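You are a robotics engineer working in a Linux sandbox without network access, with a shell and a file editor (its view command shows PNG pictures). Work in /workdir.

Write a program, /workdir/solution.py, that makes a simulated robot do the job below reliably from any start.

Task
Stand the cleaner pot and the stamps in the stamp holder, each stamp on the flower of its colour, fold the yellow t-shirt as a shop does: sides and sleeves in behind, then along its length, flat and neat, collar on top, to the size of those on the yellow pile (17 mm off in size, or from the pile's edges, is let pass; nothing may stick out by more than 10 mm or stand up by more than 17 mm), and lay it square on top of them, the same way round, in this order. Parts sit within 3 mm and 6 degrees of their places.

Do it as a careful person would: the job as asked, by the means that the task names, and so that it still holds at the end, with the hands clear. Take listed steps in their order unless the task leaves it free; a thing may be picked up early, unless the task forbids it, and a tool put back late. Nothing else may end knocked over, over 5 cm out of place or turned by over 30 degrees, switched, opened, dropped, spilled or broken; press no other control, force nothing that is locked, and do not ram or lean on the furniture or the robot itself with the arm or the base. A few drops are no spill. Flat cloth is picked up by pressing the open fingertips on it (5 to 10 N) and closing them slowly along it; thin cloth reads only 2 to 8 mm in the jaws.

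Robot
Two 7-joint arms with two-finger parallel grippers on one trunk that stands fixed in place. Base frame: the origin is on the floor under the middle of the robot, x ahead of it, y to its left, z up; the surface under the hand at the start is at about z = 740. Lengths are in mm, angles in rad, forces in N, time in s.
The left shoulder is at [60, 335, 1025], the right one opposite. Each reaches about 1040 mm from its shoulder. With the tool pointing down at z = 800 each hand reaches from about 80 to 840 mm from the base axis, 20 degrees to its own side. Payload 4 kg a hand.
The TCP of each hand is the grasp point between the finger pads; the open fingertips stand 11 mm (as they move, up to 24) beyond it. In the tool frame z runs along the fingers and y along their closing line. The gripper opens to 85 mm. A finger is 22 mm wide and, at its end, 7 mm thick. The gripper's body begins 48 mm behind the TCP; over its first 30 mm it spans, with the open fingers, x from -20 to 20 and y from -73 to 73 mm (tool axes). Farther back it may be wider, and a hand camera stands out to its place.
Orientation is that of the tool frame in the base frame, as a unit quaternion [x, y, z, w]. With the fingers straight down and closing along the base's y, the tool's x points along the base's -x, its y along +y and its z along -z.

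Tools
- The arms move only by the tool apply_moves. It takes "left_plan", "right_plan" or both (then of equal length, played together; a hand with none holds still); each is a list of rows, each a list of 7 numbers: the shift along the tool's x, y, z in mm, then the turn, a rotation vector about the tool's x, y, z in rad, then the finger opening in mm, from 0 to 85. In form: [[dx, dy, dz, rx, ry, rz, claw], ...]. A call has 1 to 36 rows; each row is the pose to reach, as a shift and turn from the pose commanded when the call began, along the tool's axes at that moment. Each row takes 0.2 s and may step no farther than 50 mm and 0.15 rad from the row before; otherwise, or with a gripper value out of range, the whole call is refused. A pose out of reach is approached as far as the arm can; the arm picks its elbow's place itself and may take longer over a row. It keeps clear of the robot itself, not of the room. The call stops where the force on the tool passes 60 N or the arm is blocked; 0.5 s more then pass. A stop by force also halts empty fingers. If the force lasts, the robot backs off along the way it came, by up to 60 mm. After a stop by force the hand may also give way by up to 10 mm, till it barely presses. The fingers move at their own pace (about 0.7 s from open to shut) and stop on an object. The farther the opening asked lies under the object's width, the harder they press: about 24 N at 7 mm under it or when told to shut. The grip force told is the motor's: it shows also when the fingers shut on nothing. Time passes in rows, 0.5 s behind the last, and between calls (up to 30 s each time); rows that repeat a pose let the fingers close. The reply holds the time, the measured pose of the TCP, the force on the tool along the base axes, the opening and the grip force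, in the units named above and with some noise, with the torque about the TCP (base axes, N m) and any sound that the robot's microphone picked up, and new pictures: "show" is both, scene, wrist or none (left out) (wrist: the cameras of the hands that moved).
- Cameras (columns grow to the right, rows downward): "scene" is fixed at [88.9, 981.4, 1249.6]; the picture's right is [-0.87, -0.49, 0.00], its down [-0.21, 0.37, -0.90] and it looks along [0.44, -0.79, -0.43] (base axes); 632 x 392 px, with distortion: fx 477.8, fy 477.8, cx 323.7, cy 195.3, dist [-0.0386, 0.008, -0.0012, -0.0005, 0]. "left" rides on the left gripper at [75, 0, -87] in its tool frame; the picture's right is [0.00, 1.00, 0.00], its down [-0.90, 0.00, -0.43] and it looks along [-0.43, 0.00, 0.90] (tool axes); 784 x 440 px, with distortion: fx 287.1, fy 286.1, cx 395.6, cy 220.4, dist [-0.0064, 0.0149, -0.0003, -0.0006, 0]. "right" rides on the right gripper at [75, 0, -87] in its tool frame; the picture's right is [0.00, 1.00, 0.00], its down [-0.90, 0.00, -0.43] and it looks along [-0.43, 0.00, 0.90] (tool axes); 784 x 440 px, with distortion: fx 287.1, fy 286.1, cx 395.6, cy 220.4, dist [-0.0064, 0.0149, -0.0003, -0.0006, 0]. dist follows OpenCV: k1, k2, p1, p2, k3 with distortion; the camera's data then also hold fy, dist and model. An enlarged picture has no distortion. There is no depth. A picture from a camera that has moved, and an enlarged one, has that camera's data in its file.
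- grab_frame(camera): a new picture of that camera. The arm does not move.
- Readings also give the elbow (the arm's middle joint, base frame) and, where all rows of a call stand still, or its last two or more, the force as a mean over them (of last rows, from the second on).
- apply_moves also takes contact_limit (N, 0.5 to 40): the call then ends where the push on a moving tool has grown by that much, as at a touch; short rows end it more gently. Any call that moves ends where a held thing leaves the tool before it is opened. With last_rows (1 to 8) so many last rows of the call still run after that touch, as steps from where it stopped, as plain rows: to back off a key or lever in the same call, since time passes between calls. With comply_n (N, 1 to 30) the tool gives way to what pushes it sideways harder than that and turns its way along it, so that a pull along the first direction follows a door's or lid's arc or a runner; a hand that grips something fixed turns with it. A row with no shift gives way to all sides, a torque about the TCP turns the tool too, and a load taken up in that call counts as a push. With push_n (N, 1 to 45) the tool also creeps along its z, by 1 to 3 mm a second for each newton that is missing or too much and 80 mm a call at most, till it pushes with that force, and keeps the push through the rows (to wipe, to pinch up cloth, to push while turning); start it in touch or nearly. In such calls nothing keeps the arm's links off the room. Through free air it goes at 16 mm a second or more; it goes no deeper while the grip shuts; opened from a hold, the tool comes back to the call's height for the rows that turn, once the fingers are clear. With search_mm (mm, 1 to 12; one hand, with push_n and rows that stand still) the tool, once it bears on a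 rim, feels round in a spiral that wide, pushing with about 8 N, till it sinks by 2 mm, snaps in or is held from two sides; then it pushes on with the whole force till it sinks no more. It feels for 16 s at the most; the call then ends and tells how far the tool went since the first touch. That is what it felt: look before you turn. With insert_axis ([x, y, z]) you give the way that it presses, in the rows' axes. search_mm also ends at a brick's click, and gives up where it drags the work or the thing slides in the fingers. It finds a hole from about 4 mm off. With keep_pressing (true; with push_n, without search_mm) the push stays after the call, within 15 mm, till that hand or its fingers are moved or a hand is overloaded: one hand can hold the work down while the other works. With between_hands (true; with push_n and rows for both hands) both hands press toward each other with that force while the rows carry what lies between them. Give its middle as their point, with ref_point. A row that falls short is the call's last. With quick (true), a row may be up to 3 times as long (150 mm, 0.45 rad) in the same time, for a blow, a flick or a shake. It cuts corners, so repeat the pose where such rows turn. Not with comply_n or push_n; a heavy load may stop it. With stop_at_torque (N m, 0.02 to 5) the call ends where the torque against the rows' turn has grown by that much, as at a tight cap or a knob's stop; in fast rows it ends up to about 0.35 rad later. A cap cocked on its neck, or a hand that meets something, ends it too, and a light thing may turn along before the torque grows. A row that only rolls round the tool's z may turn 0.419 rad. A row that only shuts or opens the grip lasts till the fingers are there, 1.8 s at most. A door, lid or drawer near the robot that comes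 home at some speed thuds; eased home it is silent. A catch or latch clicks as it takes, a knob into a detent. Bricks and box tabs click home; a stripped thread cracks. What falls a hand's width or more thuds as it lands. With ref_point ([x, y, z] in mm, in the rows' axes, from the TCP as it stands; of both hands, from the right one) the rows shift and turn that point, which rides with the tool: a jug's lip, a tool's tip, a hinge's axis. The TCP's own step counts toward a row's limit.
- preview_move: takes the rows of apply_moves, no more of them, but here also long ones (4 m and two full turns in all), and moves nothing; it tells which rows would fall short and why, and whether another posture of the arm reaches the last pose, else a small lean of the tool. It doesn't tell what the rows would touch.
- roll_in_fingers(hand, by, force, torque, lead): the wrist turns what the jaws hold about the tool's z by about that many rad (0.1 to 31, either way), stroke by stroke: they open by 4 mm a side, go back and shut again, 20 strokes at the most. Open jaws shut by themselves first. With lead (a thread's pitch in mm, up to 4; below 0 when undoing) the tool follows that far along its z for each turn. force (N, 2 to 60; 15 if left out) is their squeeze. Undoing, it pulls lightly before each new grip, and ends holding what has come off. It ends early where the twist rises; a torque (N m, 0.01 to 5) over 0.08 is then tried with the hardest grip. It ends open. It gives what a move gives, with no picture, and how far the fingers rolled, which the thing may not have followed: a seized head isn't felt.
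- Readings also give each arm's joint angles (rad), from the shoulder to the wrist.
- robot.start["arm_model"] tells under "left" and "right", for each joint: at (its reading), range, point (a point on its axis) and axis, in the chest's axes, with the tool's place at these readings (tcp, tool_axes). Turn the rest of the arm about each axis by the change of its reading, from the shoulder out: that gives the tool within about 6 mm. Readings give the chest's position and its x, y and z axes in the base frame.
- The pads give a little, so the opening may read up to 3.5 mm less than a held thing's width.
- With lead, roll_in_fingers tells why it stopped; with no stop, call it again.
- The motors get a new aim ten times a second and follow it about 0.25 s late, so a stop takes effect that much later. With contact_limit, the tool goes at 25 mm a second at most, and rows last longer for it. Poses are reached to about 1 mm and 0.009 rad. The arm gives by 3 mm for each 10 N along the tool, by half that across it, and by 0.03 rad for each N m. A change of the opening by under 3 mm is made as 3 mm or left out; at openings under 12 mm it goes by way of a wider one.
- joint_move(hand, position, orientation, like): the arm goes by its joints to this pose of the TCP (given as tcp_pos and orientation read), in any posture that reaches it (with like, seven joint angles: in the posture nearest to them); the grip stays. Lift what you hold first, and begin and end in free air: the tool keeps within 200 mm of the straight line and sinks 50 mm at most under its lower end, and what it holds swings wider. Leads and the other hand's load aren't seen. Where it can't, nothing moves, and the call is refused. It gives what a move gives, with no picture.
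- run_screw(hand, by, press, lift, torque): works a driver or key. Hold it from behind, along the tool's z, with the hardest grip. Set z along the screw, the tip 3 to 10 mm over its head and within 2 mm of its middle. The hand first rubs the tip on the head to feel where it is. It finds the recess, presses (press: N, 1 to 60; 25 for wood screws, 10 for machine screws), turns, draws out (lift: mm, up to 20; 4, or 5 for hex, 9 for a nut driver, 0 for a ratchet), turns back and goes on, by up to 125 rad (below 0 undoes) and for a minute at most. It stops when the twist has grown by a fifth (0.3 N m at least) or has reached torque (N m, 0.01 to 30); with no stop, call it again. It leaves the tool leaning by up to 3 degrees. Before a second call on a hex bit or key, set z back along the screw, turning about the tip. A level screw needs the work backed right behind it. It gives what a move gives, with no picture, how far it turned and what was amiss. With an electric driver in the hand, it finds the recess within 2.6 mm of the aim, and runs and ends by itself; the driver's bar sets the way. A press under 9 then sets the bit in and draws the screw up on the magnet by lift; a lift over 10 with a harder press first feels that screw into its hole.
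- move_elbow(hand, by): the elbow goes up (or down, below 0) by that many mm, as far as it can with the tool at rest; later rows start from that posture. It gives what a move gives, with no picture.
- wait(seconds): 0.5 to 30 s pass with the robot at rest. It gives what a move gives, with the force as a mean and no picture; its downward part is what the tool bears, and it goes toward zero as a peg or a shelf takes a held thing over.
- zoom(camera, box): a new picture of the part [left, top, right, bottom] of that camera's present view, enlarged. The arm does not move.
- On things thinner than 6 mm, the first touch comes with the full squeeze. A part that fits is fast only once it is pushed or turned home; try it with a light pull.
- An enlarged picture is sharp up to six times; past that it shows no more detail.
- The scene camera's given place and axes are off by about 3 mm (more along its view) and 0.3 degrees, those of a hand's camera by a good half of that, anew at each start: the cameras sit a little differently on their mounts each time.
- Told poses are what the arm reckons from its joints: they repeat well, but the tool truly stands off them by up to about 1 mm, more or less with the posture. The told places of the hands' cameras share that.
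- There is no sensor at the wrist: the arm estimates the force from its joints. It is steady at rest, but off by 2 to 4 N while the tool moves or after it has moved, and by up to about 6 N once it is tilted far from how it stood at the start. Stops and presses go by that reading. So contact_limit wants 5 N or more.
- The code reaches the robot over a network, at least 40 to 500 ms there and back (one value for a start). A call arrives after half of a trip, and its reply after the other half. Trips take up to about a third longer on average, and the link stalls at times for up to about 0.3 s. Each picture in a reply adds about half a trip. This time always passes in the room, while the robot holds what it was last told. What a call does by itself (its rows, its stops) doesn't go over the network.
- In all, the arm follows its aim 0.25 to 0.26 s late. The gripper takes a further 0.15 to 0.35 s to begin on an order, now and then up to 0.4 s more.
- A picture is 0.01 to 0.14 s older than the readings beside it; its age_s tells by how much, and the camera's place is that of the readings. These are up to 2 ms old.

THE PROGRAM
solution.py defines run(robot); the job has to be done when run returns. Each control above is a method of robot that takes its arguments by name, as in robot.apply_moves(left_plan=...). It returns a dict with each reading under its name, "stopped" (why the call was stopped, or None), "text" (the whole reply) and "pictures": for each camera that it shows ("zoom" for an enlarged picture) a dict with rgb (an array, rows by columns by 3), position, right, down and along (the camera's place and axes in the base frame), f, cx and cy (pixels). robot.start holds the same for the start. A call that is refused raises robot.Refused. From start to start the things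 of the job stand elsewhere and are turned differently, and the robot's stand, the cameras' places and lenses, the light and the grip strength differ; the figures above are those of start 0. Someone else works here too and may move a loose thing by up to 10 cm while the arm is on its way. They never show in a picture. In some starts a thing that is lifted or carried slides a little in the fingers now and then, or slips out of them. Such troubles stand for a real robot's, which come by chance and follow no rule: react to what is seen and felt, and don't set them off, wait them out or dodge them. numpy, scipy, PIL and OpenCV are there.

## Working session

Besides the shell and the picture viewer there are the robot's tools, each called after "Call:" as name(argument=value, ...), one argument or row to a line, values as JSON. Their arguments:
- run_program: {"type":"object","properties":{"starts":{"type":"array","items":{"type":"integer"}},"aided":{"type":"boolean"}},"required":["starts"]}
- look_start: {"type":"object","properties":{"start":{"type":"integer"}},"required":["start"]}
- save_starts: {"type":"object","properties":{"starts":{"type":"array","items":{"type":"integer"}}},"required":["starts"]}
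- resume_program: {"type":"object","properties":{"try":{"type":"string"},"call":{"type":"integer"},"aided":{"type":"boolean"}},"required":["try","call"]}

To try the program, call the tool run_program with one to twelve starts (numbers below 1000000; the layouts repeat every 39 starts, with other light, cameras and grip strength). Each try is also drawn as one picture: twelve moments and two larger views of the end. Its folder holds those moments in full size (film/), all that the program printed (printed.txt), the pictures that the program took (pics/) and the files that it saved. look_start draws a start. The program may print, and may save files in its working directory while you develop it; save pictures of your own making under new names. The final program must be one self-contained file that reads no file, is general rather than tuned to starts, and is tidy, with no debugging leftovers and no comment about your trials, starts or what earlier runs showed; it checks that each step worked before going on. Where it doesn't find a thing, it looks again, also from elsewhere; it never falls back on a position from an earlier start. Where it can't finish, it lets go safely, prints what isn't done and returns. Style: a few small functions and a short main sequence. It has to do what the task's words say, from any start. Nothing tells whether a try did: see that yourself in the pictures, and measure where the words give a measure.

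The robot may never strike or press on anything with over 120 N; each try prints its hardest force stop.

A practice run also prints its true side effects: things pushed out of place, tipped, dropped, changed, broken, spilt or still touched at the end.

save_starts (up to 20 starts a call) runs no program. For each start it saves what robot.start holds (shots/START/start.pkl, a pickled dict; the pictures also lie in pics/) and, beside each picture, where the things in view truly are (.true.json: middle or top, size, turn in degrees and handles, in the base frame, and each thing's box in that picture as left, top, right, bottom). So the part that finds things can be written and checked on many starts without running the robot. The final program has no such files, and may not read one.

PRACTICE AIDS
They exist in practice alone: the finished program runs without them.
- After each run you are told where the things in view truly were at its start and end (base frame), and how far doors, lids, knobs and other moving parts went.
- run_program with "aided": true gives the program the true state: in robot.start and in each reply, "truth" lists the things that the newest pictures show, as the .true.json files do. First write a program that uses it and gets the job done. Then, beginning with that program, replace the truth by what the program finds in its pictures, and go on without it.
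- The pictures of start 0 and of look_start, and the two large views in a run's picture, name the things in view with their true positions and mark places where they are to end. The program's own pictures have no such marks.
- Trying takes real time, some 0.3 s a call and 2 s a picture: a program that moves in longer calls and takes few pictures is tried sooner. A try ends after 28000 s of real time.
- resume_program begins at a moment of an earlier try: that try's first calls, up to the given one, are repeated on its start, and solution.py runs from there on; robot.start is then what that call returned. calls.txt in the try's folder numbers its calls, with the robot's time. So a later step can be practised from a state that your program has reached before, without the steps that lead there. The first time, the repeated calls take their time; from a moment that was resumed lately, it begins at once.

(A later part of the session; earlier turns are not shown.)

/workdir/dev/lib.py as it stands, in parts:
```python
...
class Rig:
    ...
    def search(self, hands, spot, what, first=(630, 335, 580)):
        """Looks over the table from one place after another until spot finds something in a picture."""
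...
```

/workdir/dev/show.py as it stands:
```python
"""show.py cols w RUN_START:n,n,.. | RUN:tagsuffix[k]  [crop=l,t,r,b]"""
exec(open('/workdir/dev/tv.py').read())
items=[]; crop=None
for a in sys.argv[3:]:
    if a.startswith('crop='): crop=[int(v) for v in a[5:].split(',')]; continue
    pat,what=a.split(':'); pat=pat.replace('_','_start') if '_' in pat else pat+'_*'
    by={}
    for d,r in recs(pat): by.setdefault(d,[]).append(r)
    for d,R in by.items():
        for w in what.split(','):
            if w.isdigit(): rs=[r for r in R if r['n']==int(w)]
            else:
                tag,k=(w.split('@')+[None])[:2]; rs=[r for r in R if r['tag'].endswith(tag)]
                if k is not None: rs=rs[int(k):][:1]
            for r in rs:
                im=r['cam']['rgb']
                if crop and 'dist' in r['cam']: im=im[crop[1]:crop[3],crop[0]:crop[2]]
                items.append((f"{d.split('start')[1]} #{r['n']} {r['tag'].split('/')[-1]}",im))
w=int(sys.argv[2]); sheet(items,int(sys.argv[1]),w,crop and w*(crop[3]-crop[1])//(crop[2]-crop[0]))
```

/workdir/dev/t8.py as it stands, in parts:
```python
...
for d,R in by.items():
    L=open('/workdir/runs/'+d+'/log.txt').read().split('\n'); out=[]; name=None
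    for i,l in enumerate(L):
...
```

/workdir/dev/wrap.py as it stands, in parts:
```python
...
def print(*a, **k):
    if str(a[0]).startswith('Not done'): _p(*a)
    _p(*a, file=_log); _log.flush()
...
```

Call:
run_program(
  starts=[117,122,124,119,130,132,140,141,154,148,129,144],
  aided=true,
)

```text
start 117: the program ran to its end; ended at 462 s after 218 calls; force stops 0; side effects: none; picture: runs/017_start117/film.png
truly, at the start (base frame, mm): red fabric stamp middle [400.0, 540.0, 764.0], turned -64.0 degrees; blue fabric stamp middle [437.0, 249.0, 764.0], turned -86.0 degrees; green fabric stamp middle [364.0, 431.0, 764.0], turned -52.0 degrees; purple fabric stamp middle [446.0, 479.0, 764.0], turned -11.0 degrees; pink fabric stamp middle [440.0, 320.0, 764.0], turned -90.0 degrees; orange fabric stamp middle [479.0, 380.0, 764.0], turned -86.0 degrees; cleaner pot middle [707.0, -271.0, 769.0], turned 169.0 degrees; yellow t-shirt middle [576.0, 1.0, 742.0], its own corners (two of the hem, then the upper outer ends) [[321.0, 129.0, 742.0], [373.0, -200.0, 742.0], [729.0, -230.0, 743.0], [650.0, 268.0, 743.0]], the middle of its top edge [776.0, 33.0, 742.0], 100% lying open; stamp holder middle [621.0, 400.0, 751.0], turned -90.0 degrees; leaflet middle [866.0, 385.0, 873.0], turned -84.0 degrees
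truly, at the end (base frame, mm): red fabric stamp middle [555.0, 458.0, 777.0], turned -89.0 degrees; blue fabric stamp middle [555.0, 400.0, 777.0], turned -90.0 degrees; green fabric stamp middle [555.0, 343.0, 777.0], turned -90.0 degrees; purple fabric stamp middle [620.0, 458.0, 777.0], turned -90.0 degrees; pink fabric stamp middle [621.0, 400.0, 777.0], turned -90.0 degrees; orange fabric stamp middle [621.0, 343.0, 777.0], turned -90.0 degrees; cleaner pot middle [682.0, 400.0, 782.0], turned -120.0 degrees; yellow t-shirt middle [503.0, 148.0, 752.0], its own corners (two of the hem, then the upper outer ends) [[446.0, 222.0, 745.0], [545.0, 234.0, 746.0], [459.0, 175.0, 748.0], [553.0, 195.0, 756.0]], the middle of its top edge [501.0, 265.0, 742.0], 28% lying open; folded yellow t-shirt middle [490.0, -424.0, 771.0], turned -72.0 degrees; folded yellow t-shirt middle [492.0, -428.0, 750.0], turned -74.0 degrees; stamp holder middle [620.0, 400.0, 751.0], turned -90.0 degrees
Not done: the t-shirt is not on the pile

start 122: the program ran to its end; ended at 457 s after 197 calls; force stops 0; side effects: none; picture: runs/017_start122/film.png
truly, at the start (base frame, mm): red fabric stamp middle [333.0, 562.0, 764.0], turned -87.0 degrees; blue fabric stamp middle [400.0, 339.0, 764.0], turned -100.0 degrees; green fabric stamp middle [307.0, 460.0, 764.0], turned -136.0 degrees; purple fabric stamp middle [502.0, 587.0, 764.0], turned -67.0 degrees; pink fabric stamp middle [317.0, 256.0, 764.0], turned -105.0 degrees; orange fabric stamp middle [371.0, 403.0, 764.0], turned -89.0 degrees; cleaner pot middle [621.0, -222.0, 769.0], turned -86.0 degrees; yellow t-shirt middle [526.0, 51.0, 742.0], its own corners (two of the hem, then the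 upper outer ends) [[271.0, 179.0, 742.0], [323.0, -150.0, 742.0], [679.0, -180.0, 743.0], [600.0, 318.0, 743.0]], the middle of its top edge [726.0, 83.0, 742.0], 100% lying open; stamp holder middle [571.0, 450.0, 751.0], turned -90.0 degrees; folded yellow t-shirt middle [414.0, -280.0, 771.0], turned -85.0 degrees; folded yellow t-shirt middle [416.0, -285.0, 750.0], turned -88.0 degrees; leaflet middle [824.0, 478.0, 873.0], turned -98.0 degrees
truly, at the end (base frame, mm): red fabric stamp middle [505.0, 509.0, 777.0], turned -90.0 degrees; blue fabric stamp middle [504.0, 450.0, 777.0], turned -90.0 degrees; green fabric stamp middle [504.0, 393.0, 777.0], turned -90.0 degrees; purple fabric stamp middle [570.0, 509.0, 777.0], turned -90.0 degrees; pink fabric stamp middle [571.0, 451.0, 777.0], turned -90.0 degrees; orange fabric stamp middle [570.0, 393.0, 777.0], turned -90.0 degrees; cleaner pot middle [631.0, 451.0, 782.0], turned -41.0 degrees; yellow t-shirt middle [486.0, 271.0, 754.0], its own corners (two of the hem, then the upper outer ends) [[412.0, 328.0, 747.0], [501.0, 351.0, 756.0], [440.0, 303.0, 745.0], [529.0, 317.0, 756.0]], the middle of its top edge [480.0, 357.0, 746.0], 26% lying open; stamp holder middle [569.0, 450.0, 751.0], turned -90.0 degrees; folded yellow t-shirt middle [414.0, -280.0, 771.0], turned -85.0 degrees; folded yellow t-shirt middle [416.0, -285.0, 750.0], turned -88.0 degrees
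Not done: the t-shirt is not on the pile

start 124: the program ran to its end; ended at 492 s after 213 calls; force stops 0; side effects: none; picture: runs/017_start124/film.png
truly, at the start (base frame, mm): red fabric stamp middle [336.0, 517.0, 764.0], turned -72.0 degrees; blue fabric stamp middle [438.0, 221.0, 764.0], turned -109.0 degrees; green fabric stamp middle [393.0, 336.0, 764.0], turned 149.0 degrees; purple fabric stamp middle [343.0, 450.0, 764.0], turned -69.0 degrees; pink fabric stamp middle [311.0, 360.0, 764.0], turned -115.0 degrees; orange fabric stamp middle [436.0, 451.0, 764.0], turned -160.0 degrees; cleaner pot middle [744.0, -298.0, 769.0], turned -146.0 degrees; yellow t-shirt middle [526.0, 1.0, 742.0], its own corners (two of the hem, then the upper outer ends) [[271.0, 129.0, 742.0], [323.0, -200.0, 742.0], [679.0, -230.0, 743.0], [600.0, 268.0, 743.0]], the middle of its top edge [726.0, 33.0, 742.0], 100% lying open; stamp holder middle [571.0, 400.0, 751.0], turned -90.0 degrees; leaflet middle [878.0, 448.0, 873.0], turned -91.0 degrees
truly, at the end (base frame, mm): red fabric stamp middle [505.0, 458.0, 777.0], turned -89.0 degrees; blue fabric stamp middle [505.0, 400.0, 777.0], turned -89.0 degrees; green fabric stamp middle [505.0, 343.0, 777.0], turned 90.0 degrees; purple fabric stamp middle [572.0, 458.0, 777.0], turned -89.0 degrees; pink fabric stamp middle [573.0, 400.0, 777.0], turned -89.0 degrees; orange fabric stamp middle [572.0, 343.0, 777.0], turned -90.0 degrees; cleaner pot middle [634.0, 400.0, 782.0], turned -59.0 degrees; yellow t-shirt middle [487.0, 141.0, 752.0], its own corners (two of the hem, then the upper outer ends) [[457.0, 213.0, 747.0], [525.0, 217.0, 749.0], [454.0, 168.0, 751.0],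 [535.0, 187.0, 753.0]], the middle of its top edge [479.0, 257.0, 742.0], 28% lying open; folded yellow t-shirt middle [490.0, -391.0, 771.0], turned -71.0 degrees; folded yellow t-shirt middle [492.0, -396.0, 750.0], turned -74.0 degrees; stamp holder middle [571.0, 400.0, 751.0], turned -90.0 degrees
Not done: the t-shirt is not on the pile

start 119: the program ran to its end; ended at 488 s after 218 calls; force stops 0; side effects: none; picture: runs/017_start119/film.png
truly, at the start (base frame, mm): red fabric stamp middle [399.0, 452.0, 764.0], turned -70.0 degrees; blue fabric stamp middle [368.0, 104.0, 764.0], turned -48.0 degrees; green fabric stamp middle [411.0, 216.0, 764.0], turned -56.0 degrees; purple fabric stamp middle [299.0, 316.0, 764.0], turned -177.0 degrees; pink fabric stamp middle [299.0, 139.0, 764.0], turned -81.0 degrees; orange fabric stamp middle [419.0, 373.0, 764.0], turned -49.0 degrees; cleaner pot middle [698.0, -400.0, 769.0], turned -105.0 degrees; yellow t-shirt middle [526.0, -99.0, 742.0], its own corners (two of the hem, then the upper outer ends) [[271.0, 29.0, 742.0], [323.0, -300.0, 742.0], [679.0, -330.0, 743.0], [600.0, 168.0, 743.0]], the middle of its top edge [726.0, -67.0, 742.0], 100% lying open; stamp holder middle [571.0, 300.0, 751.0], turned -90.0 degrees; folded yellow t-shirt middle [499.0, -511.0, 771.0], turned -75.0 degrees; leaflet middle [791.0, 310.0, 873.0], turned -92.0 degrees; folded yellow t-shirt middle [501.0, -513.0, 750.0], turned -78.0 degrees
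truly, at the end (base frame, mm): red fabric stamp middle [505.0, 358.0, 777.0], turned -90.0 degrees; blue fabric stamp middle [505.0, 299.0, 777.0], turned -90.0 degrees; green fabric stamp middle [505.0, 242.0, 777.0], turned -90.0 degrees; purple fabric stamp middle [572.0, 359.0, 777.0], turned -90.0 degrees; pink fabric stamp middle [571.0, 300.0, 777.0], turned -90.0 degrees; orange fabric stamp middle [571.0, 242.0, 777.0], turned -90.0 degrees; cleaner pot middle [633.0, 299.0, 782.0], turned -21.0 degrees; yellow t-shirt middle [479.0, -84.0, 746.0], its own corners (two of the hem, then the upper outer ends) [[444.0, 139.0, 751.0], [515.0, 139.0, 754.0], [443.0, -188.0, 760.0], [542.0, -198.0, 747.0]], the middle of its top edge [483.0, -278.0, 742.0], 54% lying open; folded yellow t-shirt middle [499.0, -511.0, 771.0], turned -75.0 degrees; folded yellow t-shirt middle [501.0, -513.0, 750.0], turned -78.0 degrees; stamp holder middle [571.0, 300.0, 751.0], turned -90.0 degrees
Not done: the t-shirt is not folded along its length

start 130: the program ran to its end; ended at 508 s after 212 calls; force stops 0; side effects: none; picture: runs/017_start130/film.png
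truly, at the start (base frame, mm): red fabric stamp middle [514.0, 565.0, 764.0], turned 35.0 degrees; blue fabric stamp middle [439.0, 225.0, 764.0], turned -91.0 degrees; green fabric stamp middle [397.0, 399.0, 764.0], turned 159.0 degrees; purple fabric stamp middle [423.0, 475.0, 764.0], turned -53.0 degrees; pink fabric stamp middle [421.0, 320.0, 764.0], turned -67.0 degrees; orange fabric stamp middle [504.0, 429.0, 764.0], turned -95.0 degrees; cleaner pot middle [876.0, -381.0, 769.0], turned 89.0 degrees; yellow t-shirt middle [626.0, 1.0, 742.0], its own corners (two of the hem, then the upper outer ends) [[371.0, 129.0, 742.0], [423.0, -200.0, 742.0], [779.0, -231.0, 743.0], [700.0, 268.0, 743.0]], the middle of its top edge [826.0, 33.0, 742.0], 100% lying open; stamp holder middle [671.0, 400.0, 751.0], turned -90.0 degrees; folded yellow t-shirt middle [629.0, -352.0, 771.0], turned -103.0 degrees
truly, at the end (base frame, mm): red fabric stamp middle [604.0, 459.0, 777.0], turned 90.0 degrees; blue fabric stamp middle [604.0, 401.0, 777.0], turned -90.0 degrees; green fabric stamp middle [604.0, 341.0, 777.0], turned 89.0 degrees; purple fabric stamp middle [671.0, 457.0, 777.0], turned -90.0 degrees; pink fabric stamp middle [671.0, 400.0, 777.0], turned -90.0 degrees; orange fabric stamp middle [670.0, 342.0, 777.0], turned -90.0 degrees; cleaner pot middle [732.0, 400.0, 782.0], turned -137.0 degrees; yellow t-shirt middle [499.0, 201.0, 753.0], its own corners (two of the hem, then the upper outer ends) [[454.0, 265.0, 747.0], [542.0, 280.0, 751.0], [470.0, 224.0, 745.0], [546.0, 248.0, 758.0]], the middle of its top edge [483.0, 318.0, 742.0], 29% lying open; folded yellow t-shirt middle [629.0, -352.0, 771.0], turned -103.0 degrees; folded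 yellow t-shirt middle [625.0, -362.0, 750.0], turned -106.0 degrees; stamp holder middle [670.0, 400.0, 751.0], turned -90.0 degrees
Not done: the t-shirt is not on the pile

start 132: the program ran to its end; ended at 389 s after 191 calls; force stops 0; side effects: none; picture: runs/017_start132/film.png
truly, at the start (base frame, mm): red fabric stamp middle [444.0, 487.0, 764.0], turned -73.0 degrees; blue fabric stamp middle [589.0, 193.0, 764.0], turned -150.0 degrees; green fabric stamp middle [424.0, 372.0, 764.0], turned -23.0 degrees; purple fabric stamp middle [493.0, 422.0, 764.0], turned -113.0 degrees; pink fabric stamp middle [394.0, 288.0, 764.0], turned -69.0 degrees; orange fabric stamp middle [498.0, 335.0, 764.0], turned -117.0 degrees; cleaner pot middle [727.0, -384.0, 769.0], turned 20.0 degrees; yellow t-shirt middle [626.0, -49.0, 742.0], its own corners (two of the hem, then the upper outer ends) [[371.0, 79.0, 742.0], [423.0, -250.0, 742.0], [779.0, -281.0, 743.0], [700.0, 218.0, 743.0]], the middle of its top edge [826.0, -17.0, 742.0], 100% lying open; stamp holder middle [671.0, 350.0, 751.0], turned -90.0 degrees
truly, at the end (base frame, mm): red fabric stamp middle [605.0, 407.0, 777.0], turned -90.0 degrees; blue fabric stamp middle [605.0, 351.0, 777.0], turned -90.0 degrees; green fabric stamp middle [605.0, 291.0, 777.0], turned -90.0 degrees; purple fabric stamp middle [671.0, 408.0, 777.0], turned -90.0 degrees; pink fabric stamp middle [671.0, 350.0, 777.0], turned -90.0 degrees; orange fabric stamp middle [671.0, 291.0, 777.0], turned -90.0 degrees; cleaner pot middle [732.0, 350.0, 782.0], turned 105.0 degrees; yellow t-shirt middle [509.0, -51.0, 745.0], its own corners (two of the hem, then the upper outer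 ends) [[408.0, 187.0, 745.0], [643.0, 141.0, 742.0], [713.0, -156.0, 745.0], [506.0, -150.0, 752.0]], the middle of its top edge [466.0, -244.0, 742.0], 80% lying open; folded yellow t-shirt middle [530.0, -450.0, 771.0], turned -96.0 degrees; folded yellow t-shirt middle [527.0, -464.0, 750.0], turned -98.0 degrees; stamp holder middle [670.0, 350.0, 751.0], turned -90.0 degrees
Not done: the t-shirt's sides are not folded neatly

start 140: the program crashed; ended at 443 s after 203 calls; force stops 0; side effects: shirt is still touched; picture: runs/017_start140/film.png
truly, at the start (base frame, mm): red fabric stamp middle [536.0, 365.0, 764.0], turned -83.0 degrees; blue fabric stamp middle [565.0, 86.0, 764.0], turned -121.0 degrees; green fabric stamp middle [600.0, 184.0, 764.0], turned -78.0 degrees; purple fabric stamp middle [540.0, 253.0, 764.0], turned -110.0 degrees; pink fabric stamp middle [502.0, 136.0, 764.0], turned -56.0 degrees; orange fabric stamp middle [621.0, 302.0, 764.0], turned -112.0 degrees; cleaner pot middle [769.0, -400.0, 769.0], turned -130.0 degrees; yellow t-shirt middle [726.0, -149.0, 742.0], its own corners (two of the hem, then the upper outer ends) [[471.0, -21.0, 742.0], [523.0, -350.0, 742.0], [879.0, -381.0, 743.0], [800.0, 118.0, 743.0]], the middle of its top edge [926.0, -118.0, 742.0], 100% lying open; stamp holder middle [771.0, 250.0, 751.0], turned -90.0 degrees
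truly, at the end (base frame, mm): red fabric stamp middle [705.0, 308.0, 777.0], turned -90.0 degrees; blue fabric stamp middle [705.0, 249.0, 777.0], turned -90.0 degrees; green fabric stamp middle [706.0, 192.0, 777.0], turned -90.0 degrees; purple fabric stamp middle [771.0, 307.0, 777.0], turned -90.0 degrees; pink fabric stamp middle [772.0, 250.0, 777.0], turned -90.0 degrees; orange fabric stamp middle [772.0, 191.0, 777.0], turned -91.0 degrees; cleaner pot middle [833.0, 249.0, 782.0], turned -66.0 degrees; yellow t-shirt middle [601.0, 53.0, 751.0], its own corners (two of the hem, then the upper outer ends) [[567.0, 120.0, 746.0], [655.0, 129.0, 761.0], [573.0, 77.0, 745.0], [643.0, 109.0, 745.0]], the middle of its top edge [600.0, 168.0, 742.0], 27% lying open; stamp holder middle [771.0, 250.0, 751.0], turned -90.0 degrees; leaflet middle [1062.0, 272.0, 873.0], turned -92.0 degrees
Traceback (most recent call last):
  File "solution.py", line 1057, in run
    _run(Spy(robot))
    ~~~~^^^^^^^^^^^^
  File "solution.py", line 958, in run
    fold_shirt(rig, fill_holder(rig))
    ~~~~~~~~~~^^^^^^^^^^^^^^^^^^^^^^^
  File "solution.py", line 946, in fold_shirt
    if stack(rig, measure(rig, "left", cloth.place.moved(200, turn=180), LENGTH, (-125, 125), pile, 12).squared(), cloth.place(), pile, attempt):
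       ~~~~~^^^^^^^^^^^^^^^^^^^^^^^^^^^^^^^^^^^^^^^^^^^^^^^^^^^^^^^^^^^^^^^^^^^^^^^^^^^^^^^^^^^^^^^^^^^^^^^^^^^^^^^^^^^^^^^^^^^^^^^^^^^^^^^^^^^^
  File "solution.py", line 1052, in stack
    follow = g; r = _stack(rig, cloth, hem, pile, attempt); follow = f; G['pile'] = pile
                    ~~~~~~^^^^^^^^^^^^^^^^^^^^^^^^^^^^^^^^
  File "solution.py", line 912, in stack
    if not pinch(rig, grips, {h: -anchor * arm.side * heading(packet.angle + 90) for h, arm in rig.arms.items()}, 5.5, force, 30):
           ~~~~~^^^^^^^^^^^^^^^^^^^^^^^^^^^^^^^^^^^^^^^^^^^^^^^^^^^^^^^^^^^^^^^^^^^^^^^^^^^^^^^^^^^^^^^^^^^^^^^^^^^^^^^^^^^^^^^^^
  File "solution.py", line 1032, in pinch
    def pinch(rig, grips, *a, **k): G['grips'] = grips; return _pinch(rig, grips, *a, **k)
                                                               ~~~~~~^^^^^^^^^^^^^^^^^^^^^
  File "solution.py", line 755, in pinch
    reply = rig.take(rig.robot.apply_moves(push_n=force, **plans))
                     ~~~~~~~~~~~~~~~~~~~~~^^^^^^^^^^^^^^^^^^^^^^^
  File "solution.py", line 1000, in call
    G['n'] += 1; r = getattr(s.r, name)(**k)
                     ~~~~~~~~~~~~~~~~~~^^^^^
Refused: the controller broke the call off; the robot may have moved

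start 141: the program ran to its end; ended at 535 s after 246 calls; force stops 0; side effects: none; picture: runs/017_start141/film.png
truly, at the start (base frame, mm): red fabric stamp middle [520.0, 453.0, 764.0], turned -102.0 degrees; blue fabric stamp middle [600.0, 159.0, 764.0], turned -142.0 degrees; green fabric stamp middle [507.0, 298.0, 764.0], turned -67.0 degrees; purple fabric stamp middle [648.0, 447.0, 764.0], turned -105.0 degrees; pink fabric stamp middle [464.0, 161.0, 764.0], turned -42.0 degrees; orange fabric stamp middle [579.0, 279.0, 764.0], turned -162.0 degrees; cleaner pot middle [929.0, -316.0, 769.0], turned 118.0 degrees; yellow t-shirt middle [676.0, -99.0, 742.0], its own corners (two of the hem, then the upper outer ends) [[421.0, 29.0, 742.0], [473.0, -300.0, 742.0], [829.0, -331.0, 743.0], [750.0, 168.0, 743.0]], the middle of its top edge [876.0, -67.0, 742.0], 100% lying open; stamp holder middle [721.0, 300.0, 751.0], turned -90.0 degrees; folded yellow t-shirt middle [636.0, -485.0, 771.0], turned -115.0 degrees
truly, at the end (base frame, mm): red fabric stamp middle [656.0, 359.0, 777.0], turned -90.0 degrees; blue fabric stamp middle [656.0, 300.0, 777.0], turned -90.0 degrees; green fabric stamp middle [656.0, 242.0, 777.0], turned -90.0 degrees; purple fabric stamp middle [722.0, 358.0, 777.0], turned -90.0 degrees; pink fabric stamp middle [723.0, 300.0, 777.0], turned -90.0 degrees; orange fabric stamp middle [722.0, 241.0, 777.0], turned -90.0 degrees; cleaner pot middle [784.0, 300.0, 782.0], turned -127.0 degrees; yellow t-shirt middle [543.0, 120.0, 752.0], its own corners (two of the hem, then the upper outer ends) [[471.0, 188.0, 747.0], [562.0, 210.0, 749.0], [493.0, 140.0, 745.0], [588.0, 165.0, 754.0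]], the middle of its top edge [532.0, 226.0, 742.0], 27% lying open; folded yellow t-shirt middle [636.0, -485.0, 771.0], turned -115.0 degrees; folded yellow t-shirt middle [630.0, -487.0, 750.0], turned -118.0 degrees
Not done: the t-shirt is not on the pile

start 154: the program ran to its end; ended at 476 s after 212 calls; force stops 0; side effects: none; picture: runs/017_start154/film.png
truly, at the start (base frame, mm): red fabric stamp middle [567.0, 612.0, 764.0], turned -59.0 degrees; blue fabric stamp middle [664.0, 323.0, 764.0], turned 13.0 degrees; green fabric stamp middle [566.0, 370.0, 764.0], turned -42.0 degrees; purple fabric stamp middle [579.0, 530.0, 764.0], turned -88.0 degrees; pink fabric stamp middle [511.0, 304.0, 764.0], turned -92.0 degrees; orange fabric stamp middle [478.0, 408.0, 764.0], turned -127.0 degrees; cleaner pot middle [828.0, -214.0, 769.0], turned 90.0 degrees; yellow t-shirt middle [676.0, 51.0, 742.0], its own corners (two of the hem, then the upper outer ends) [[421.0, 179.0, 742.0], [473.0, -150.0, 742.0], [829.0, -181.0, 743.0], [750.0, 318.0, 743.0]], the middle of its top edge [876.0, 83.0, 742.0], 100% lying open; stamp holder middle [721.0, 450.0, 751.0], turned -90.0 degrees; folded yellow t-shirt middle [564.0, -310.0, 771.0], turned -92.0 degrees; folded yellow t-shirt middle [563.0, -321.0, 750.0], turned -95.0 degrees
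truly, at the end (base frame, mm): red fabric stamp middle [655.0, 508.0, 777.0], turned -90.0 degrees; blue fabric stamp middle [655.0, 451.0, 777.0], turned 90.0 degrees; green fabric stamp middle [655.0, 392.0, 777.0], turned -90.0 degrees; purple fabric stamp middle [722.0, 508.0, 777.0], turned -90.0 degrees; pink fabric stamp middle [722.0, 449.0, 777.0], turned -90.0 degrees; orange fabric stamp middle [722.0, 392.0, 777.0], turned -90.0 degrees; cleaner pot middle [784.0, 451.0, 782.0], turned 133.0 degrees; yellow t-shirt middle [561.0, 251.0, 753.0], its own corners (two of the hem, then the upper outer ends) [[488.0, 306.0, 748.0], [569.0, 354.0, 751.0], [507.0, 250.0, 749.0], [592.0, 307.0, 756.0]], the middle of its top edge [520.0, 357.0, 742.0], 27% lying open; folded yellow t-shirt middle [564.0, -310.0, 771.0], turned -93.0 degrees; folded yellow t-shirt middle [563.0, -321.0, 750.0], turned -95.0 degrees; stamp holder middle [721.0, 450.0, 751.0], turned -90.0 degrees
Not done: the t-shirt is not on the pile

start 148: the program ran to its end; ended at 439 s after 207 calls; force stops 0; side effects: none; picture: runs/017_start148/film.png
truly, at the start (base frame, mm): red fabric stamp middle [515.0, 540.0, 764.0], turned -99.0 degrees; blue fabric stamp middle [511.0, 215.0, 764.0], turned -176.0 degrees; green fabric stamp middle [380.0, 421.0, 764.0], turned -57.0 degrees; purple fabric stamp middle [460.0, 473.0, 764.0], turned -98.0 degrees; pink fabric stamp middle [423.0, 241.0, 764.0], turned -39.0 degrees; orange fabric stamp middle [470.0, 375.0, 764.0], turned -89.0 degrees; cleaner pot middle [741.0, -306.0, 769.0], turned 173.0 degrees; yellow t-shirt middle [576.0, 1.0, 742.0], its own corners (two of the hem, then the upper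 outer ends) [[321.0, 129.0, 742.0], [373.0, -200.0, 742.0], [729.0, -230.0, 743.0], [650.0, 268.0, 743.0]], the middle of its top edge [776.0, 33.0, 742.0], 100% lying open; stamp holder middle [621.0, 400.0, 751.0], turned -90.0 degrees; folded yellow t-shirt middle [501.0, -329.0, 771.0], turned -75.0 degrees; folded yellow t-shirt middle [504.0, -331.0, 750.0], turned -78.0 degrees
truly, at the end (base frame, mm): red fabric stamp middle [556.0, 458.0, 777.0], turned -90.0 degrees; blue fabric stamp middle [556.0, 401.0, 777.0], turned -90.0 degrees; green fabric stamp middle [556.0, 341.0, 777.0], turned -90.0 degrees; purple fabric stamp middle [622.0, 459.0, 777.0], turned -90.0 degrees; pink fabric stamp middle [622.0, 400.0, 777.0], turned -90.0 degrees; orange fabric stamp middle [621.0, 342.0, 777.0], turned -91.0 degrees; cleaner pot middle [683.0, 400.0, 782.0], turned -123.0 degrees; yellow t-shirt middle [501.0, -344.0, 793.0], its own corners (two of the hem, then the upper outer ends) [[566.0, -282.0, 789.0], [593.0, -365.0, 791.0], [504.0, -326.0, 787.0], [557.0, -382.0, 799.0]], the middle of its top edge [607.0, -317.0, 783.0], 29% lying open; folded yellow t-shirt middle [501.0, -329.0, 771.0], turned -75.0 degrees; folded yellow t-shirt middle [504.0, -331.0, 750.0], turned -78.0 degrees; stamp holder middle [621.0, 400.0, 751.0], turned -90.0 degrees

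start 129: the program ran to its end; ended at 471 s after 213 calls; force stops 0; side effects: none; picture: runs/017_start129/film.png
truly, at the start (base frame, mm): red fabric stamp middle [464.0, 371.0, 764.0], turned -66.0 degrees; blue fabric stamp middle [610.0, 96.0, 764.0], turned -108.0 degrees; green fabric stamp middle [456.0, 277.0, 764.0], turned 168.0 degrees; purple fabric stamp middle [538.0, 344.0, 764.0], turned -127.0 degrees; pink fabric stamp middle [545.0, 129.0, 764.0], turned 82.0 degrees; orange fabric stamp middle [472.0, 121.0, 764.0], turned -124.0 degrees; cleaner pot middle [908.0, -477.0, 769.0], turned -176.0 degrees; yellow t-shirt middle [676.0, -149.0, 742.0], its own corners (two of the hem, then the upper outer ends) [[421.0, -21.0, 742.0], [473.0, -350.0, 742.0], [829.0, -381.0, 743.0], [750.0, 118.0, 743.0]], the middle of its top edge [876.0, -117.0, 742.0], 100% lying open; stamp holder middle [721.0, 250.0, 751.0], turned -90.0 degrees
truly, at the end (base frame, mm): red fabric stamp middle [655.0, 309.0, 777.0], turned -90.0 degrees; blue fabric stamp middle [656.0, 250.0, 777.0], turned -90.0 degrees; green fabric stamp middle [655.0, 193.0, 777.0], turned 90.0 degrees; purple fabric stamp middle [721.0, 308.0, 777.0], turned -90.0 degrees; pink fabric stamp middle [721.0, 250.0, 777.0], turned 90.0 degrees; orange fabric stamp middle [721.0, 192.0, 777.0], turned -90.0 degrees; cleaner pot middle [782.0, 250.0, 782.0], turned -102.0 degrees; yellow t-shirt middle [521.0, 63.0, 752.0], its own corners (two of the hem, then the upper outer ends) [[457.0, 136.0, 748.0], [553.0, 149.0, 749.0], [477.0, 83.0, 747.0], [567.0, 100.0, 754.0]], the middle of its top edge [506.0, 169.0, 742.0], 27% lying open; folded yellow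 t-shirt middle [612.0, -565.0, 771.0], turned -68.0 degrees; folded yellow t-shirt middle [614.0, -572.0, 750.0], turned -71.0 degrees
Not done: the t-shirt is not on the pile

start 144: the program ran to its end; ended at 524 s after 226 calls; force stops 0; side effects: none; picture: runs/017_start144/film.png
truly, at the start (base frame, mm): red fabric stamp middle [409.0, 368.0, 764.0], turned -95.0 degrees; blue fabric stamp middle [593.0, 109.0, 764.0], turned -2.0 degrees; green fabric stamp middle [410.0, 286.0, 764.0], turned 148.0 degrees; purple fabric stamp middle [593.0, 399.0, 764.0], turned -85.0 degrees; pink fabric stamp middle [398.0, 152.0, 764.0], turned -22.0 degrees; orange fabric stamp middle [533.0, 261.0, 764.0], turned -65.0 degrees; cleaner pot middle [865.0, -454.0, 769.0], turned 108.0 degrees; yellow t-shirt middle [626.0, -149.0, 742.0], its own corners (two of the hem, then the upper outer ends) [[371.0, -21.0, 742.0], [423.0, -350.0, 742.0], [779.0, -380.0, 743.0], [700.0, 118.0, 743.0]], the middle of its top edge [826.0, -117.0, 742.0], 100% lying open; stamp holder middle [671.0, 250.0, 751.0], turned -90.0 degrees
truly, at the end (base frame, mm): red fabric stamp middle [605.0, 307.0, 777.0], turned -90.0 degrees; blue fabric stamp middle [605.0, 250.0, 777.0], turned -90.0 degrees; green fabric stamp middle [605.0, 192.0, 777.0], turned 90.0 degrees; purple fabric stamp middle [671.0, 308.0, 777.0], turned -90.0 degrees; pink fabric stamp middle [671.0, 251.0, 777.0], turned -90.0 degrees; orange fabric stamp middle [671.0, 192.0, 777.0], turned -90.0 degrees; cleaner pot middle [732.0, 249.0, 782.0], turned -152.0 degrees; yellow t-shirt middle [487.0, 55.0, 751.0], its own corners (two of the hem, then the upper outer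 ends) [[429.0, 124.0, 746.0], [518.0, 123.0, 749.0], [437.0, 83.0, 747.0], [530.0, 95.0, 753.0]], the middle of its top edge [477.0, 173.0, 742.0], 29% lying open; folded yellow t-shirt middle [571.0, -552.0, 771.0], turned -108.0 degrees; folded yellow t-shirt middle [567.0, -559.0, 750.0], turned -111.0 degrees
Not done: the t-shirt is not on the pile
```

```bash
cd /workdir; cat > dev/lg.py <<'E'
"""lg.py RUN pattern [starts]: compact log lines"""
import sys,glob,re
for d in sorted(glob.glob(f'/workdir/runs/{sys.argv[1]}_*')):
    s=d.split('start')[1]
    if sys.argv[3:] and s not in sys.argv[3:]: continue
    L=open(d+'/log.txt').read().split('\n'); print('==',s,L[0].replace("'",''))
    for l in L[1:]:
        if re.search(sys.argv[2],l):
            l=re.sub(r'\[\d+s \d+r (#\d+)\]',r'\1',l); l=re.sub(r' elb\[[^\]]*\]','',l); l=re.sub(r'(\d)\.0\b',r'\1',l); l=re.sub(r'\s+',' ',l).replace('[ ','[').replace(', ',',').replace('->','')
            print(l[:250])
E
python3 dev/lg.py 017 'aim.* 2[67]\d\.|lifted|onpile|!!' 117 122 124 130 148 129 144 141 154 140| sed 's/aim\[\([^ ]* [^ ]*\) [^ ]* /aim[\1 w/g' | cut -c1-140;  for s in 117 122 124 119 130 132 140 141 154 148 129 144; do echo -n "$s: "; grep -c "insert  -> False" runs/017_start$s/log.txt | tr '\n' ' ';  grep " lower " runs/017_start$s/log.txt | awk '{printf "%.0f ", $6}'; echo; done
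```

```text
== 117 layout 0 {wipe2: 12, wipe: 20, wipe4: 20, k3: 0, k4: 0, lean4: 40}
#182 holds  True l aim[11.8 8.3 w56. ] got[5.3 -1.9 2.5] w6.4 r aim[-12.4 13.7 w56. ] got[-5.5 3.4 4.4] w7.6
#182 holds  True l aim[11.8 8.3 w56. ] got[5.3 -1.9 2.5] w6.4 r aim[-12.4 13.7 w56. ] got[-5.5 3.4 4.4] w7.6
lifted [[575,35,754],[557,228,809],[402,232,798],[391,32,765]] [6,6.8] False
#192 holds  True l aim[11.8 8.3 w56. ] got[8.3 -1.5 1.4] w8.4 r aim[-12.4 13.7 w56. ] got[-7.2 5.4 3.9] w8
#192 holds  True l aim[11.8 8.3 w56. ] got[8.3 -1.5 1.4] w8.4 r aim[-12.4 13.7 w56. ] got[-7.2 5.4 3.9] w8
lifted [[583,47,755],[554,242,809],[412,240,795],[400,39,767]] [7.2,7.2] False
#202 holds  True l aim[8.9 2.6 w48. ] got[9.5 -1.7 1.7] w7.6 r aim[-9.9 13.4 w48. ] got[-7.1 5.2 4.5] w8
#202 holds  True l aim[8.9 2.6 w48. ] got[9.5 -1.7 1.7] w7.6 r aim[-9.9 13.4 w48. ] got[-7.1 5.2 4.5] w8
lifted [[590,56,751],[568,250,802],[411,240,803],[405,45,760]] [7.2,7.2] False
#212 holds  True l aim[11.5 6. w64. ] got[9.7 -1.2 1.2] w7.6 r aim[-10.1 13.2 w64. ] got[-8.8 5.7 4. ] w8
#212 holds  True l aim[11.5 6. w64. ] got[9.7 -1.2 1.2] w7.6 r aim[-10.1 13.2 w64. ] got[-8.8 5.7 4. ] w8
lifted [[602,70,756],[538,279,788],[414,247,790],[420,46,767]] [6.8,7.2] False
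onpile [248.7 420.9 292.2 620.3 130.7 660.7 67.5 465.6] neck [216.1 644.8] 780 [[490,-424,771],-72,0]
== 122 layout 5 {wipe2: 12, wipe: 20, wipe4: 8, k3: 1, k4: 1, lean4: 40}
#161 holds  True l aim[5.7 11.2 w56. ] got[12.7 -1.7 1.4] w8 r aim[-3.6 22.9 w56. ] got[-8.7 9.6 6.1] w6.4
#161 holds  True l aim[5.7 11.2 w56. ] got[12.7 -1.7 1.4] w8 r aim[-3.6 22.9 w56. ] got[-8.7 9.6 6.1] w6.4
lifted [[577,152,754],[544,351,790],[398,339,791],[388,138,760]] [7.2,4.8] False
#171 holds  True l aim[8.1 14.6 w48. ] got[9.7 -0.1 1.7] w8.3 r aim[-1.5 22.9 w48. ] got[-7.1 6.6 7. ] w6.4
#171 holds  True l aim[8.1 14.6 w48. ] got[9.7 -0.1 1.7] w8.3 r aim[-1.5 22.9 w48. ] got[-7.1 6.6 7. ] w6.4
lifted [[581,171,753],[540,364,798],[394,343,796],[395,147,767]] [7.7,6.1] False
#181 holds  True l aim[7.6 14.8 w64. ] got[11.3 0.2 1. ] w8 r aim[-2.2 22.9 w64. ] got[-7.6 5.3 7.8] w6.1
#181 holds  True l aim[7.6 14.8 w64. ] got[11.3 0.2 1. ] w8 r aim[-2.2 22.9 w64. ] got[-7.6 5.3 7.8] w6.1
lifted [[592,196,754],[522,373,810],[404,351,802],[412,152,769]] [7.2,6.1] False
#191 holds  True l aim[7.1 15. w52. ] got[17.3 1.1 2.4] w7.7 r aim[0.4 20.2 w52. ] got[-11.7 3.3 8.5] w6.4
#191 holds  True l aim[7.1 15. w52. ] got[17.3 1.1 2.4] w7.7 r aim[0.4 20.2 w52. ] got[-11.7 3.3 8.5] w6.4
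lifted [[594,215,755],[518,384,799],[392,353,791],[419,156,770]] [7.2,6.1] False
onpile [223.9 449.2 171.3 643.1 39.2 627.7 36.7 424. ] neck [129.2 623.1] 793 [[414,-280,771],-85,0]
== 124 layout 7 {wipe2: 12, wipe: 20, wipe4: 20, k3: 0, k4: 2, lean4: 15}
 !! #176 apply_moves fold_shirt/stack/stack stopped in row 19 (right hand): the held thing left the tool; the commanded pose is now the meas
#177 holds  True l aim[9. 5.1 w48. ] got[11. -2.4 3.3] w9.4 r aim[-9.1 10.9 w48. ] got[-6. 5.1 4.7] w6.8
#177 holds  True l aim[9. 5.1 w48. ] got[11. -2.4 3.3] w9.4 r aim[-9.1 10.9 w48. ] got[-6. 5.1 4.7] w6.8
lifted [[572,37,755],[560,236,808],[405,226,813],[394,22,755]] [8.6,6.5] False
#187 holds  True l aim[11.6 8.6 w64. ] got[9.2 -0.9 1. ] w8.6 r aim[-12.6 13.4 w64. ] got[-7. 4.7 3.3] w7.9
#187 holds  True l aim[11.6 8.6 w64. ] got[9.2 -0.9 1. ] w8.6 r aim[-12.6 13.4 w64. ] got[-7. 4.7 3.3] w7.9
lifted [[575,42,759],[559,240,799],[406,232,802],[400,32,766]] [7.9,7.6] False
#197 holds  True l aim[11.5 8.7 w52. ] got[14.6 0.8 1.9] w8.3 r aim[-9.9 13.4 w52. ] got[-14.1 3.6 3.8] w7.6
#197 holds  True l aim[11.5 8.7 w52. ] got[14.6 0.8 1.9] w8.3 r aim[-9.9 13.4 w52. ] got[-14.1 3.6 3.8] w7.6
lifted [[577,49,757],[565,245,795],[402,233,806],[395,36,762]] [7.6,6.8] False
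#207 holds  True l aim[11.5 8.8 w48. ] got[24.9 1.8 1.7] w7.2 r aim[-6.7 10.6 w48. ] got[-18. 2.5 3.9] w6.8
#207 holds  True l aim[11.5 8.8 w48. ] got[24.9 1.8 1.7] w7.2 r aim[-6.7 10.6 w48. ] got[-18. 2.5 3.9] w6.8
lifted [[581,57,750],[559,254,793],[402,232,802],[405,35,764]] [6.8,6.1] False
onpile [232.2 381. 292.1 577.3 116.1 619.5 54.1 429.3] neck [204.1 604.2] 779 [[490,-391,771],-71,0]
== 129 layout 12 {wipe2: 12, wipe: 20, wipe4: 20, k3: 1, k4: 4, lean4: 15}
#176 holds  True l aim[12. 0.4 w52. ] got[0.8 -0.6 -2.9] w33.6 r aim[-12.4 10.5 w52. ] got[-13.3 2. 3.5] w7.1
#176 holds  True l aim[12. 0.4 w52. ] got[0.8 -0.6 -2.9] w33.6 r aim[-12.4 10.5 w52. ] got[-13.3 2. 3.5] w7.1
 !! #177 apply_moves fold_shirt/stack/stack stopped in row 3 (left hand): the held thing left the tool; the commanded pose is now the measur
lifted [[611,-48,749],[580,153,799],[422,151,747],[421,-55,755]] [0,6.4] False
#186 holds  True l aim[12. 0.9 w48. ] got[3.1 -0.5 -4.5] w45.3 r aim[-13. 13.1 w48. ] got[-22.4 3.9 4. ] w8.5
#186 holds  True l aim[12. 0.9 w48. ] got[3.1 -0.5 -4.5] w45.3 r aim[-13. 13.1 w48. ] got[-22.4 3.9 4. ] w8.5
lifted [[612,-39,755],[571,161,796],[434,149,785],[423,-47,759]] [5.3,7.6] False
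#196 holds  True l aim[11.9 1.3 w56. ] got[8.6 -1.8 2.4] w7.6 r aim[-13.2 9.6 w56. ] got[-5.2 1.6 3.9] w8.5
#196 holds  True l aim[11.9 1.3 w56. ] got[8.6 -1.8 2.4] w7.6 r aim[-13.2 9.6 w56. ] got[-5.2 1.6 3.9] w8.5
lifted [[615,-26,752],[575,168,806],[421,145,801],[426,-44,756]] [7.1,8.1] False
 !! #206 apply_moves fold_shirt/stack/stack stopped in row 21 (left hand): the held thing left the tool; the commanded pose is now the measu
#207 holds  True l aim[11.9 1.9 w56. ] got[14.8 0. 3.7] w7.6 r aim[-14.1 11.9 w56. ] got[-4.7 4.4 4.6] w8.5
#207 holds  True l aim[11.9 1.9 w56. ] got[14.8 0. 3.7] w7.6 r aim[-14.1 11.9 w56. ] got[-4.7 4.4 4.6] w8.5
lifted [[626,-9,751],[573,178,812],[425,147,808],[439,-38,761]] [7.1,8.1] False
onpile [206.7 491.3 251. 694.8 93.3 737.4 24.4 545.1] neck [176.5 713.7] 781 [[612,-565,771],-68,0]
== 130 layout 13 {wipe2: 12, wipe: 20, wipe4: 20, k3: 0, k4: 4, lean4: 40}
#176 holds  True l aim[11.5 14.4 w52. ] got[14.8 -0.6 3.3] w6.8 r aim[-3.5 13.9 w52. ] got[-12.6 4.2 6.3] w6.8
#176 holds  True l aim[11.5 14.4 w52. ] got[14.8 -0.6 3.3] w6.8 r aim[-3.5 13.9 w52. ] got[-12.6 4.2 6.3] w6.8
lifted [[580,83,749],[558,283,798],[400,286,786],[382,85,751]] [4.8,6] False
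#186 holds  False l aim[11.3 14.5 w48. ] got[24.9 1.4 3. ] w5.2 r aim[-3.6 13.8 w48. ] got[-17.1 5.3 6.2] w6.8
#186 holds  True l aim[11.3 14.5 w48. ] got[24.9 1.4 3. ] w5.2 r aim[-3.6 13.8 w48. ] got[-17.1 5.3 6.2] w6.8
lifted [[588,100,756],[553,299,786],[397,285,787],[392,88,759]] [5.2,6.8] False
#196 holds  True l aim[11.3 11.7 w56. ] got[7.1 -0.5 2.8] w8 r aim[-3.9 13.8 w56. ] got[-5.6 3.8 5.4] w8.4
#196 holds  True l aim[11.3 11.7 w56. ] got[7.1 -0.5 2.8] w8 r aim[-3.9 13.8 w56. ] got[-5.6 3.8 5.4] w8.4
lifted [[594,115,754],[563,308,791],[397,288,778],[398,100,760]] [7.2,8] False
#206 holds  True l aim[10.6 12.3 w56. ] got[10.1 0.5 2. ] w8 r aim[-4.6 13.6 w56. ] got[-9.5 6.5 4.2] w9.2
#206 holds  True l aim[10.6 12.3 w56. ] got[10.1 0.5 2. ] w8 r aim[-4.6 13.6 w56. ] got[-9.5 6.5 4.2] w9.2
lifted [[602,132,757],[561,322,785],[396,290,765],[408,101,755]] [6.8,8.8] False
onpile [-129.2 444.1 -205.1 634.2 -366. 579.1 -317.2 382. ] neck [-286.8 609.9] 789 [[629,-352,771],-103,0]
== 140 layout 23 {wipe2: 12, wipe: 20, wipe4: 20, k3: 1, k4: 0, lean4: 40}
#193 holds  True l aim[12. 0.4 w56. ] got[9.6 -1.4 1.7] w9.8 r aim[-3.4 13.9 w56. ] got[-5.7 4.3 4.2] w8.6
#193 holds  True l aim[12. 0.4 w56. ] got[9.6 -1.4 1.7] w9.8 r aim[-3.4 13.9 w56. ] got[-5.7 4.3 4.2] w8.6
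lifted [[674,-51,756],[647,155,799],[484,148,799],[483,-58,747]] [9.4,8.2] False
== 141 layout 24 {wipe2: 12, wipe: 20, wipe4: 8, k3: 0, k4: 1, lean4: 15}
#210 holds  True l aim[11.9 1.3 w56. ] got[10.5 -1.1 0.2] w11.5 r aim[-7.5 13.3 w56. ] got[-6.5 5. 4. ] w8.3
#210 holds  True l aim[11.9 1.3 w56. ] got[10.5 -1.1 0.2] w11.5 r aim[-7.5 13.3 w56. ] got[-6.5 5. 4. ] w8.3
lifted [[629,18,749],[585,212,805],[449,190,793],[441,-6,751]] [9.9,7.2] False
#220 holds  True l aim[8.9 1.3 w48. ] got[11.1 -1.3 1. ] w9.6 r aim[-4.5 10.5 w48. ] got[-6.9 4.6 3.8] w7.7
#220 holds  True l aim[8.9 1.3 w48. ] got[11.1 -1.3 1. ] w9.6 r aim[-4.5 10.5 w48. ] got[-6.9 4.6 3.8] w7.7
lifted [[632,28,758],[583,221,808],[449,191,799],[447,0,762]] [9.1,6.7] False
#230 holds  True l aim[11.9 1.7 w64. ] got[11. -2.9 0.7] w8.8 r aim[-7.9 13. w64. ] got[-7.6 5.3 4.6] w9.6
#230 holds  True l aim[11.9 1.7 w64. ] got[11. -2.9 0.7] w8.8 r aim[-7.9 13. w64. ] got[-7.6 5.3 4.6] w9.6
lifted [[643,47,761],[590,230,813],[451,196,797],[461,1,757]] [8,8.3] False
#240 holds  True l aim[11.9 1.4 w52. ] got[17.8 -0.2 1.1] w8.3 r aim[-1.3 10.9 w52. ] got[-13. 0.9 6.1] w8
#240 holds  True l aim[11.9 1.4 w52. ] got[17.8 -0.2 1.1] w8.3 r aim[-1.3 10.9 w52. ] got[-13. 0.9 6.1] w8
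lifted [[649,58,760],[603,241,802],[452,199,796],[469,7,760]] [8,7.2] False
onpile [-206.7 481.8 -329.8 641.1 -464.1 492. -355.1 363.7] neck [-382.9 596. ] 790 [[636,-485,771],-115,0]
== 144 layout 27 {wipe2: 12, wipe: 20, wipe4: 8, k3: 0, k4: 5, lean4: 40}
#190 holds  True l aim[12. 0.6 w48. ] got[25.4 -1.1 1.5] w7.6 r aim[-12.1 1.3 w48. ] got[-21.3 0.9 1.4] w7.9
#190 holds  True l aim[12. 0.6 w48. ] got[25.4 -1.1 1.5] w7.6 r aim[-12.1 1.3 w48. ] got[-21.3 0.9 1.4] w7.9
lifted [[578,-43,752],[525,167,788],[393,139,795],[391,-58,751]] [6.8,6.8] False
#200 holds  True l aim[12. 0.9 w56. ] got[7.3 -1.4 2. ] w8.5 r aim[-12. -0.9 w56. ] got[-5.4 1. 1.7] w7.9
#200 holds  True l aim[12. 0.9 w56. ] got[7.3 -1.4 2. ] w8.5 r aim[-12. -0.9 w56. ] got[-5.4 1. 1.7] w7.9
lifted [[580,-36,750],[543,170,794],[379,140,800],[386,-47,752]] [7.6,7.6] False
#210 holds  True l aim[12. 0.9 w56. ] got[10.9 -1.4 0.8] w7.6 r aim[-12. -0.9 w56. ] got[-5.7 2.1 0.9] w8.5
#210 holds  True l aim[12. 0.9 w56. ] got[10.9 -1.4 0.8] w7.6 r aim[-12. -0.9 w56. ] got[-5.7 2.1 0.9] w8.5
lifted [[587,-34,750],[555,172,784],[393,149,805],[400,-50,750]] [6.8,7.6] False
#220 holds  True l aim[9. 0.6 w48. ] got[9.9 -1.1 1.6] w8.5 r aim[-9. -0.6 w48. ] got[-7.4 3. 1.3] w7.6
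#220 holds  True l aim[9. 0.6 w48. ] got[9.9 -1.1 1.6] w8.5 r aim[-9. -0.6 w48. ] got[-7.4 3. 1.3] w7.6
lifted [[592,-29,750],[562,172,770],[395,155,800],[398,-42,755]] [7.6,7.2] False
onpile [-134.8 493.1 -227.5 687.2 -387.5 612.7 -317.8 424.9] neck [-306.1 657.2] 778 [[571,-552,771],-108,0]
== 148 layout 31 {wipe2: 12, wipe: 20, wipe4: 8, k3: 0, k4: 3, lean4: 40}
#176 holds  True l aim[11.3 14.6 w64. ] got[6.4 -0.8 3.1] w7.9 r aim[-3.7 13.8 w64. ] got[-3.9 6.2 5.5] w8.4
#176 holds  True l aim[11.3 14.6 w64. ] got[6.4 -0.8 3.1] w7.9 r aim[-3.7 13.8 w64. ] got[-3.9 6.2 5.5] w8.4
lifted [[584,109,766],[560,295,803],[399,297,788],[397,91,757]] [6.8,7.3] False
#186 holds  True l aim[10.8 14.9 w52. ] got[15.9 0.9 2.6] w7.3 r aim[2.1 11.2 w52. ] got[-11.5 3.5 5.8] w7.3
#186 holds  True l aim[10.8 14.9 w52. ] got[15.9 0.9 2.6] w7.3 r aim[2.1 11.2 w52. ] got[-11.5 3.5 5.8] w7.3
lifted [[589,120,767],[540,323,789],[408,302,793],[403,102,761]] [6.8,6.8] False
#196 holds  True l aim[11.1 11.9 w48. ] got[23.6 1.9 2.4] w5.9 r aim[1.9 14.2 w48. ] got[-14.4 6.9 -1.4] w27.9
#196 holds  True l aim[11.1 11.9 w48. ] got[23.6 1.9 2.4] w5.9 r aim[1.9 14.2 w48. ] got[-14.4 6.9 -1.4] w27.9
lifted [[599,141,777],[556,322,787],[414,304,780],[425,104,772]] [4.8,6.4] True
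onpile [107.1 -92.9 93.2 78. -109.9 75.2 -90.7 -113.8] neck [105.1 -17.6] 823 [[501,-329,771],-75,0]
== 154 layout 37 {wipe2: 12, wipe: 20, wipe4: 20, k3: 1, k4: 2, lean4: 40}
#179 holds  False l aim[8.4 5.9 w48. ] got[11. 0.1 1.6] w7.6 r aim[0.8 20.2 w48. ] got[0.8 7.1 6. ] w5.2
#179 holds  True l aim[8.4 5.9 w48. ] got[11. 0.1 1.6] w7.6 r aim[0.8 20.2 w48. ] got[0.8 7.1 6. ] w5.2
lifted [[622,125,769],[597,315,783],[434,292,785],[446,101,773]] [6.4,4.8] False
#189 holds  False l aim[10.9 9.4 w64. ] got[0.8 0.1 -1.7] w0 r aim[0.5 20.2 w64. ] got[7.1 8.1 6.1] w8
#189 holds  False l aim[10.9 9.4 w64. ] got[0.8 0.1 -1.7] w0 r aim[0.5 20.2 w64. ] got[7.1 8.1 6.1] w8
#196 holds  True l aim[11. 6.9 w52. ] got[16.7 1.1 1.8] w7.6 r aim[-6.8 40.4 w52. ] got[-11.6 5.2 10.4] w7.2
#196 holds  True l aim[11. 6.9 w52. ] got[16.7 1.1 1.8] w7.6 r aim[-6.8 40.4 w52. ] got[-11.6 5.2 10.4] w7.2
lifted [[659,181,774],[612,358,763],[450,305,796],[501,118,767]] [6.8,6.4] False
#206 holds  False l aim[11.9 14.1 w48. ] got[26. 1.1 2. ] w4 r aim[-0.3 32. w48. ] got[-11.8 13.3 7.6] w5.6
#206 holds  True l aim[11.9 14.1 w48. ] got[26. 1.1 2. ] w4 r aim[-0.3 32. w48. ] got[-11.8 13.3 7.6] w5.6
lifted [[649,234,778],[582,392,751],[454,315,790],[514,132,753]] [3.6,4.8] False
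onpile [87.3 488.8 23.4 676.2 -136. 614. -82.1 425.3] neck [-48. 650.3] 784 [[564,-310,771],-93,0]
117: 1 -0 0 -0 0 -0 -0 0 0 
122: 0 1 -0 -0 -0 -0 -0 -0 
124: 0 0 0 -0 -0 -1 0 0 -0 
119: 0 0 -0 7 -0 -0 8 9 9 0 0 0 -0 
130: 0 -0 -0 0 0 -0 -0 -0 -0 
132: 0 -0 0 -0 -0 0 -0 0 -0 
140: 0 0 -0 0 0 -0 8 -0 -0 -0 
141: 1 -0 -0 -0 8 8 8 8 8 1 -1 -0 -0 0 -1 
154: 0 0 -1 0 0 -0 0 7 -0 0 
148: 0 -0 0 -0 -0 0 -0 -0 -0 
129: 0 -0 0 0 -0 -0 0 0 -0 
144: 0 0 0 -0 0 -0 8 7 -0 0 -0 
```

```bash
cd /workdir; python3 dev/show.py 4 480 017_117:snap@0 017_122:snap@0 017_124:snap@0 017_130:snap@0 017_141:snap@0 017_129:snap@0 017_144:snap@0 017_154:snap@0 017_148:snap
```

```text
(no output)
```

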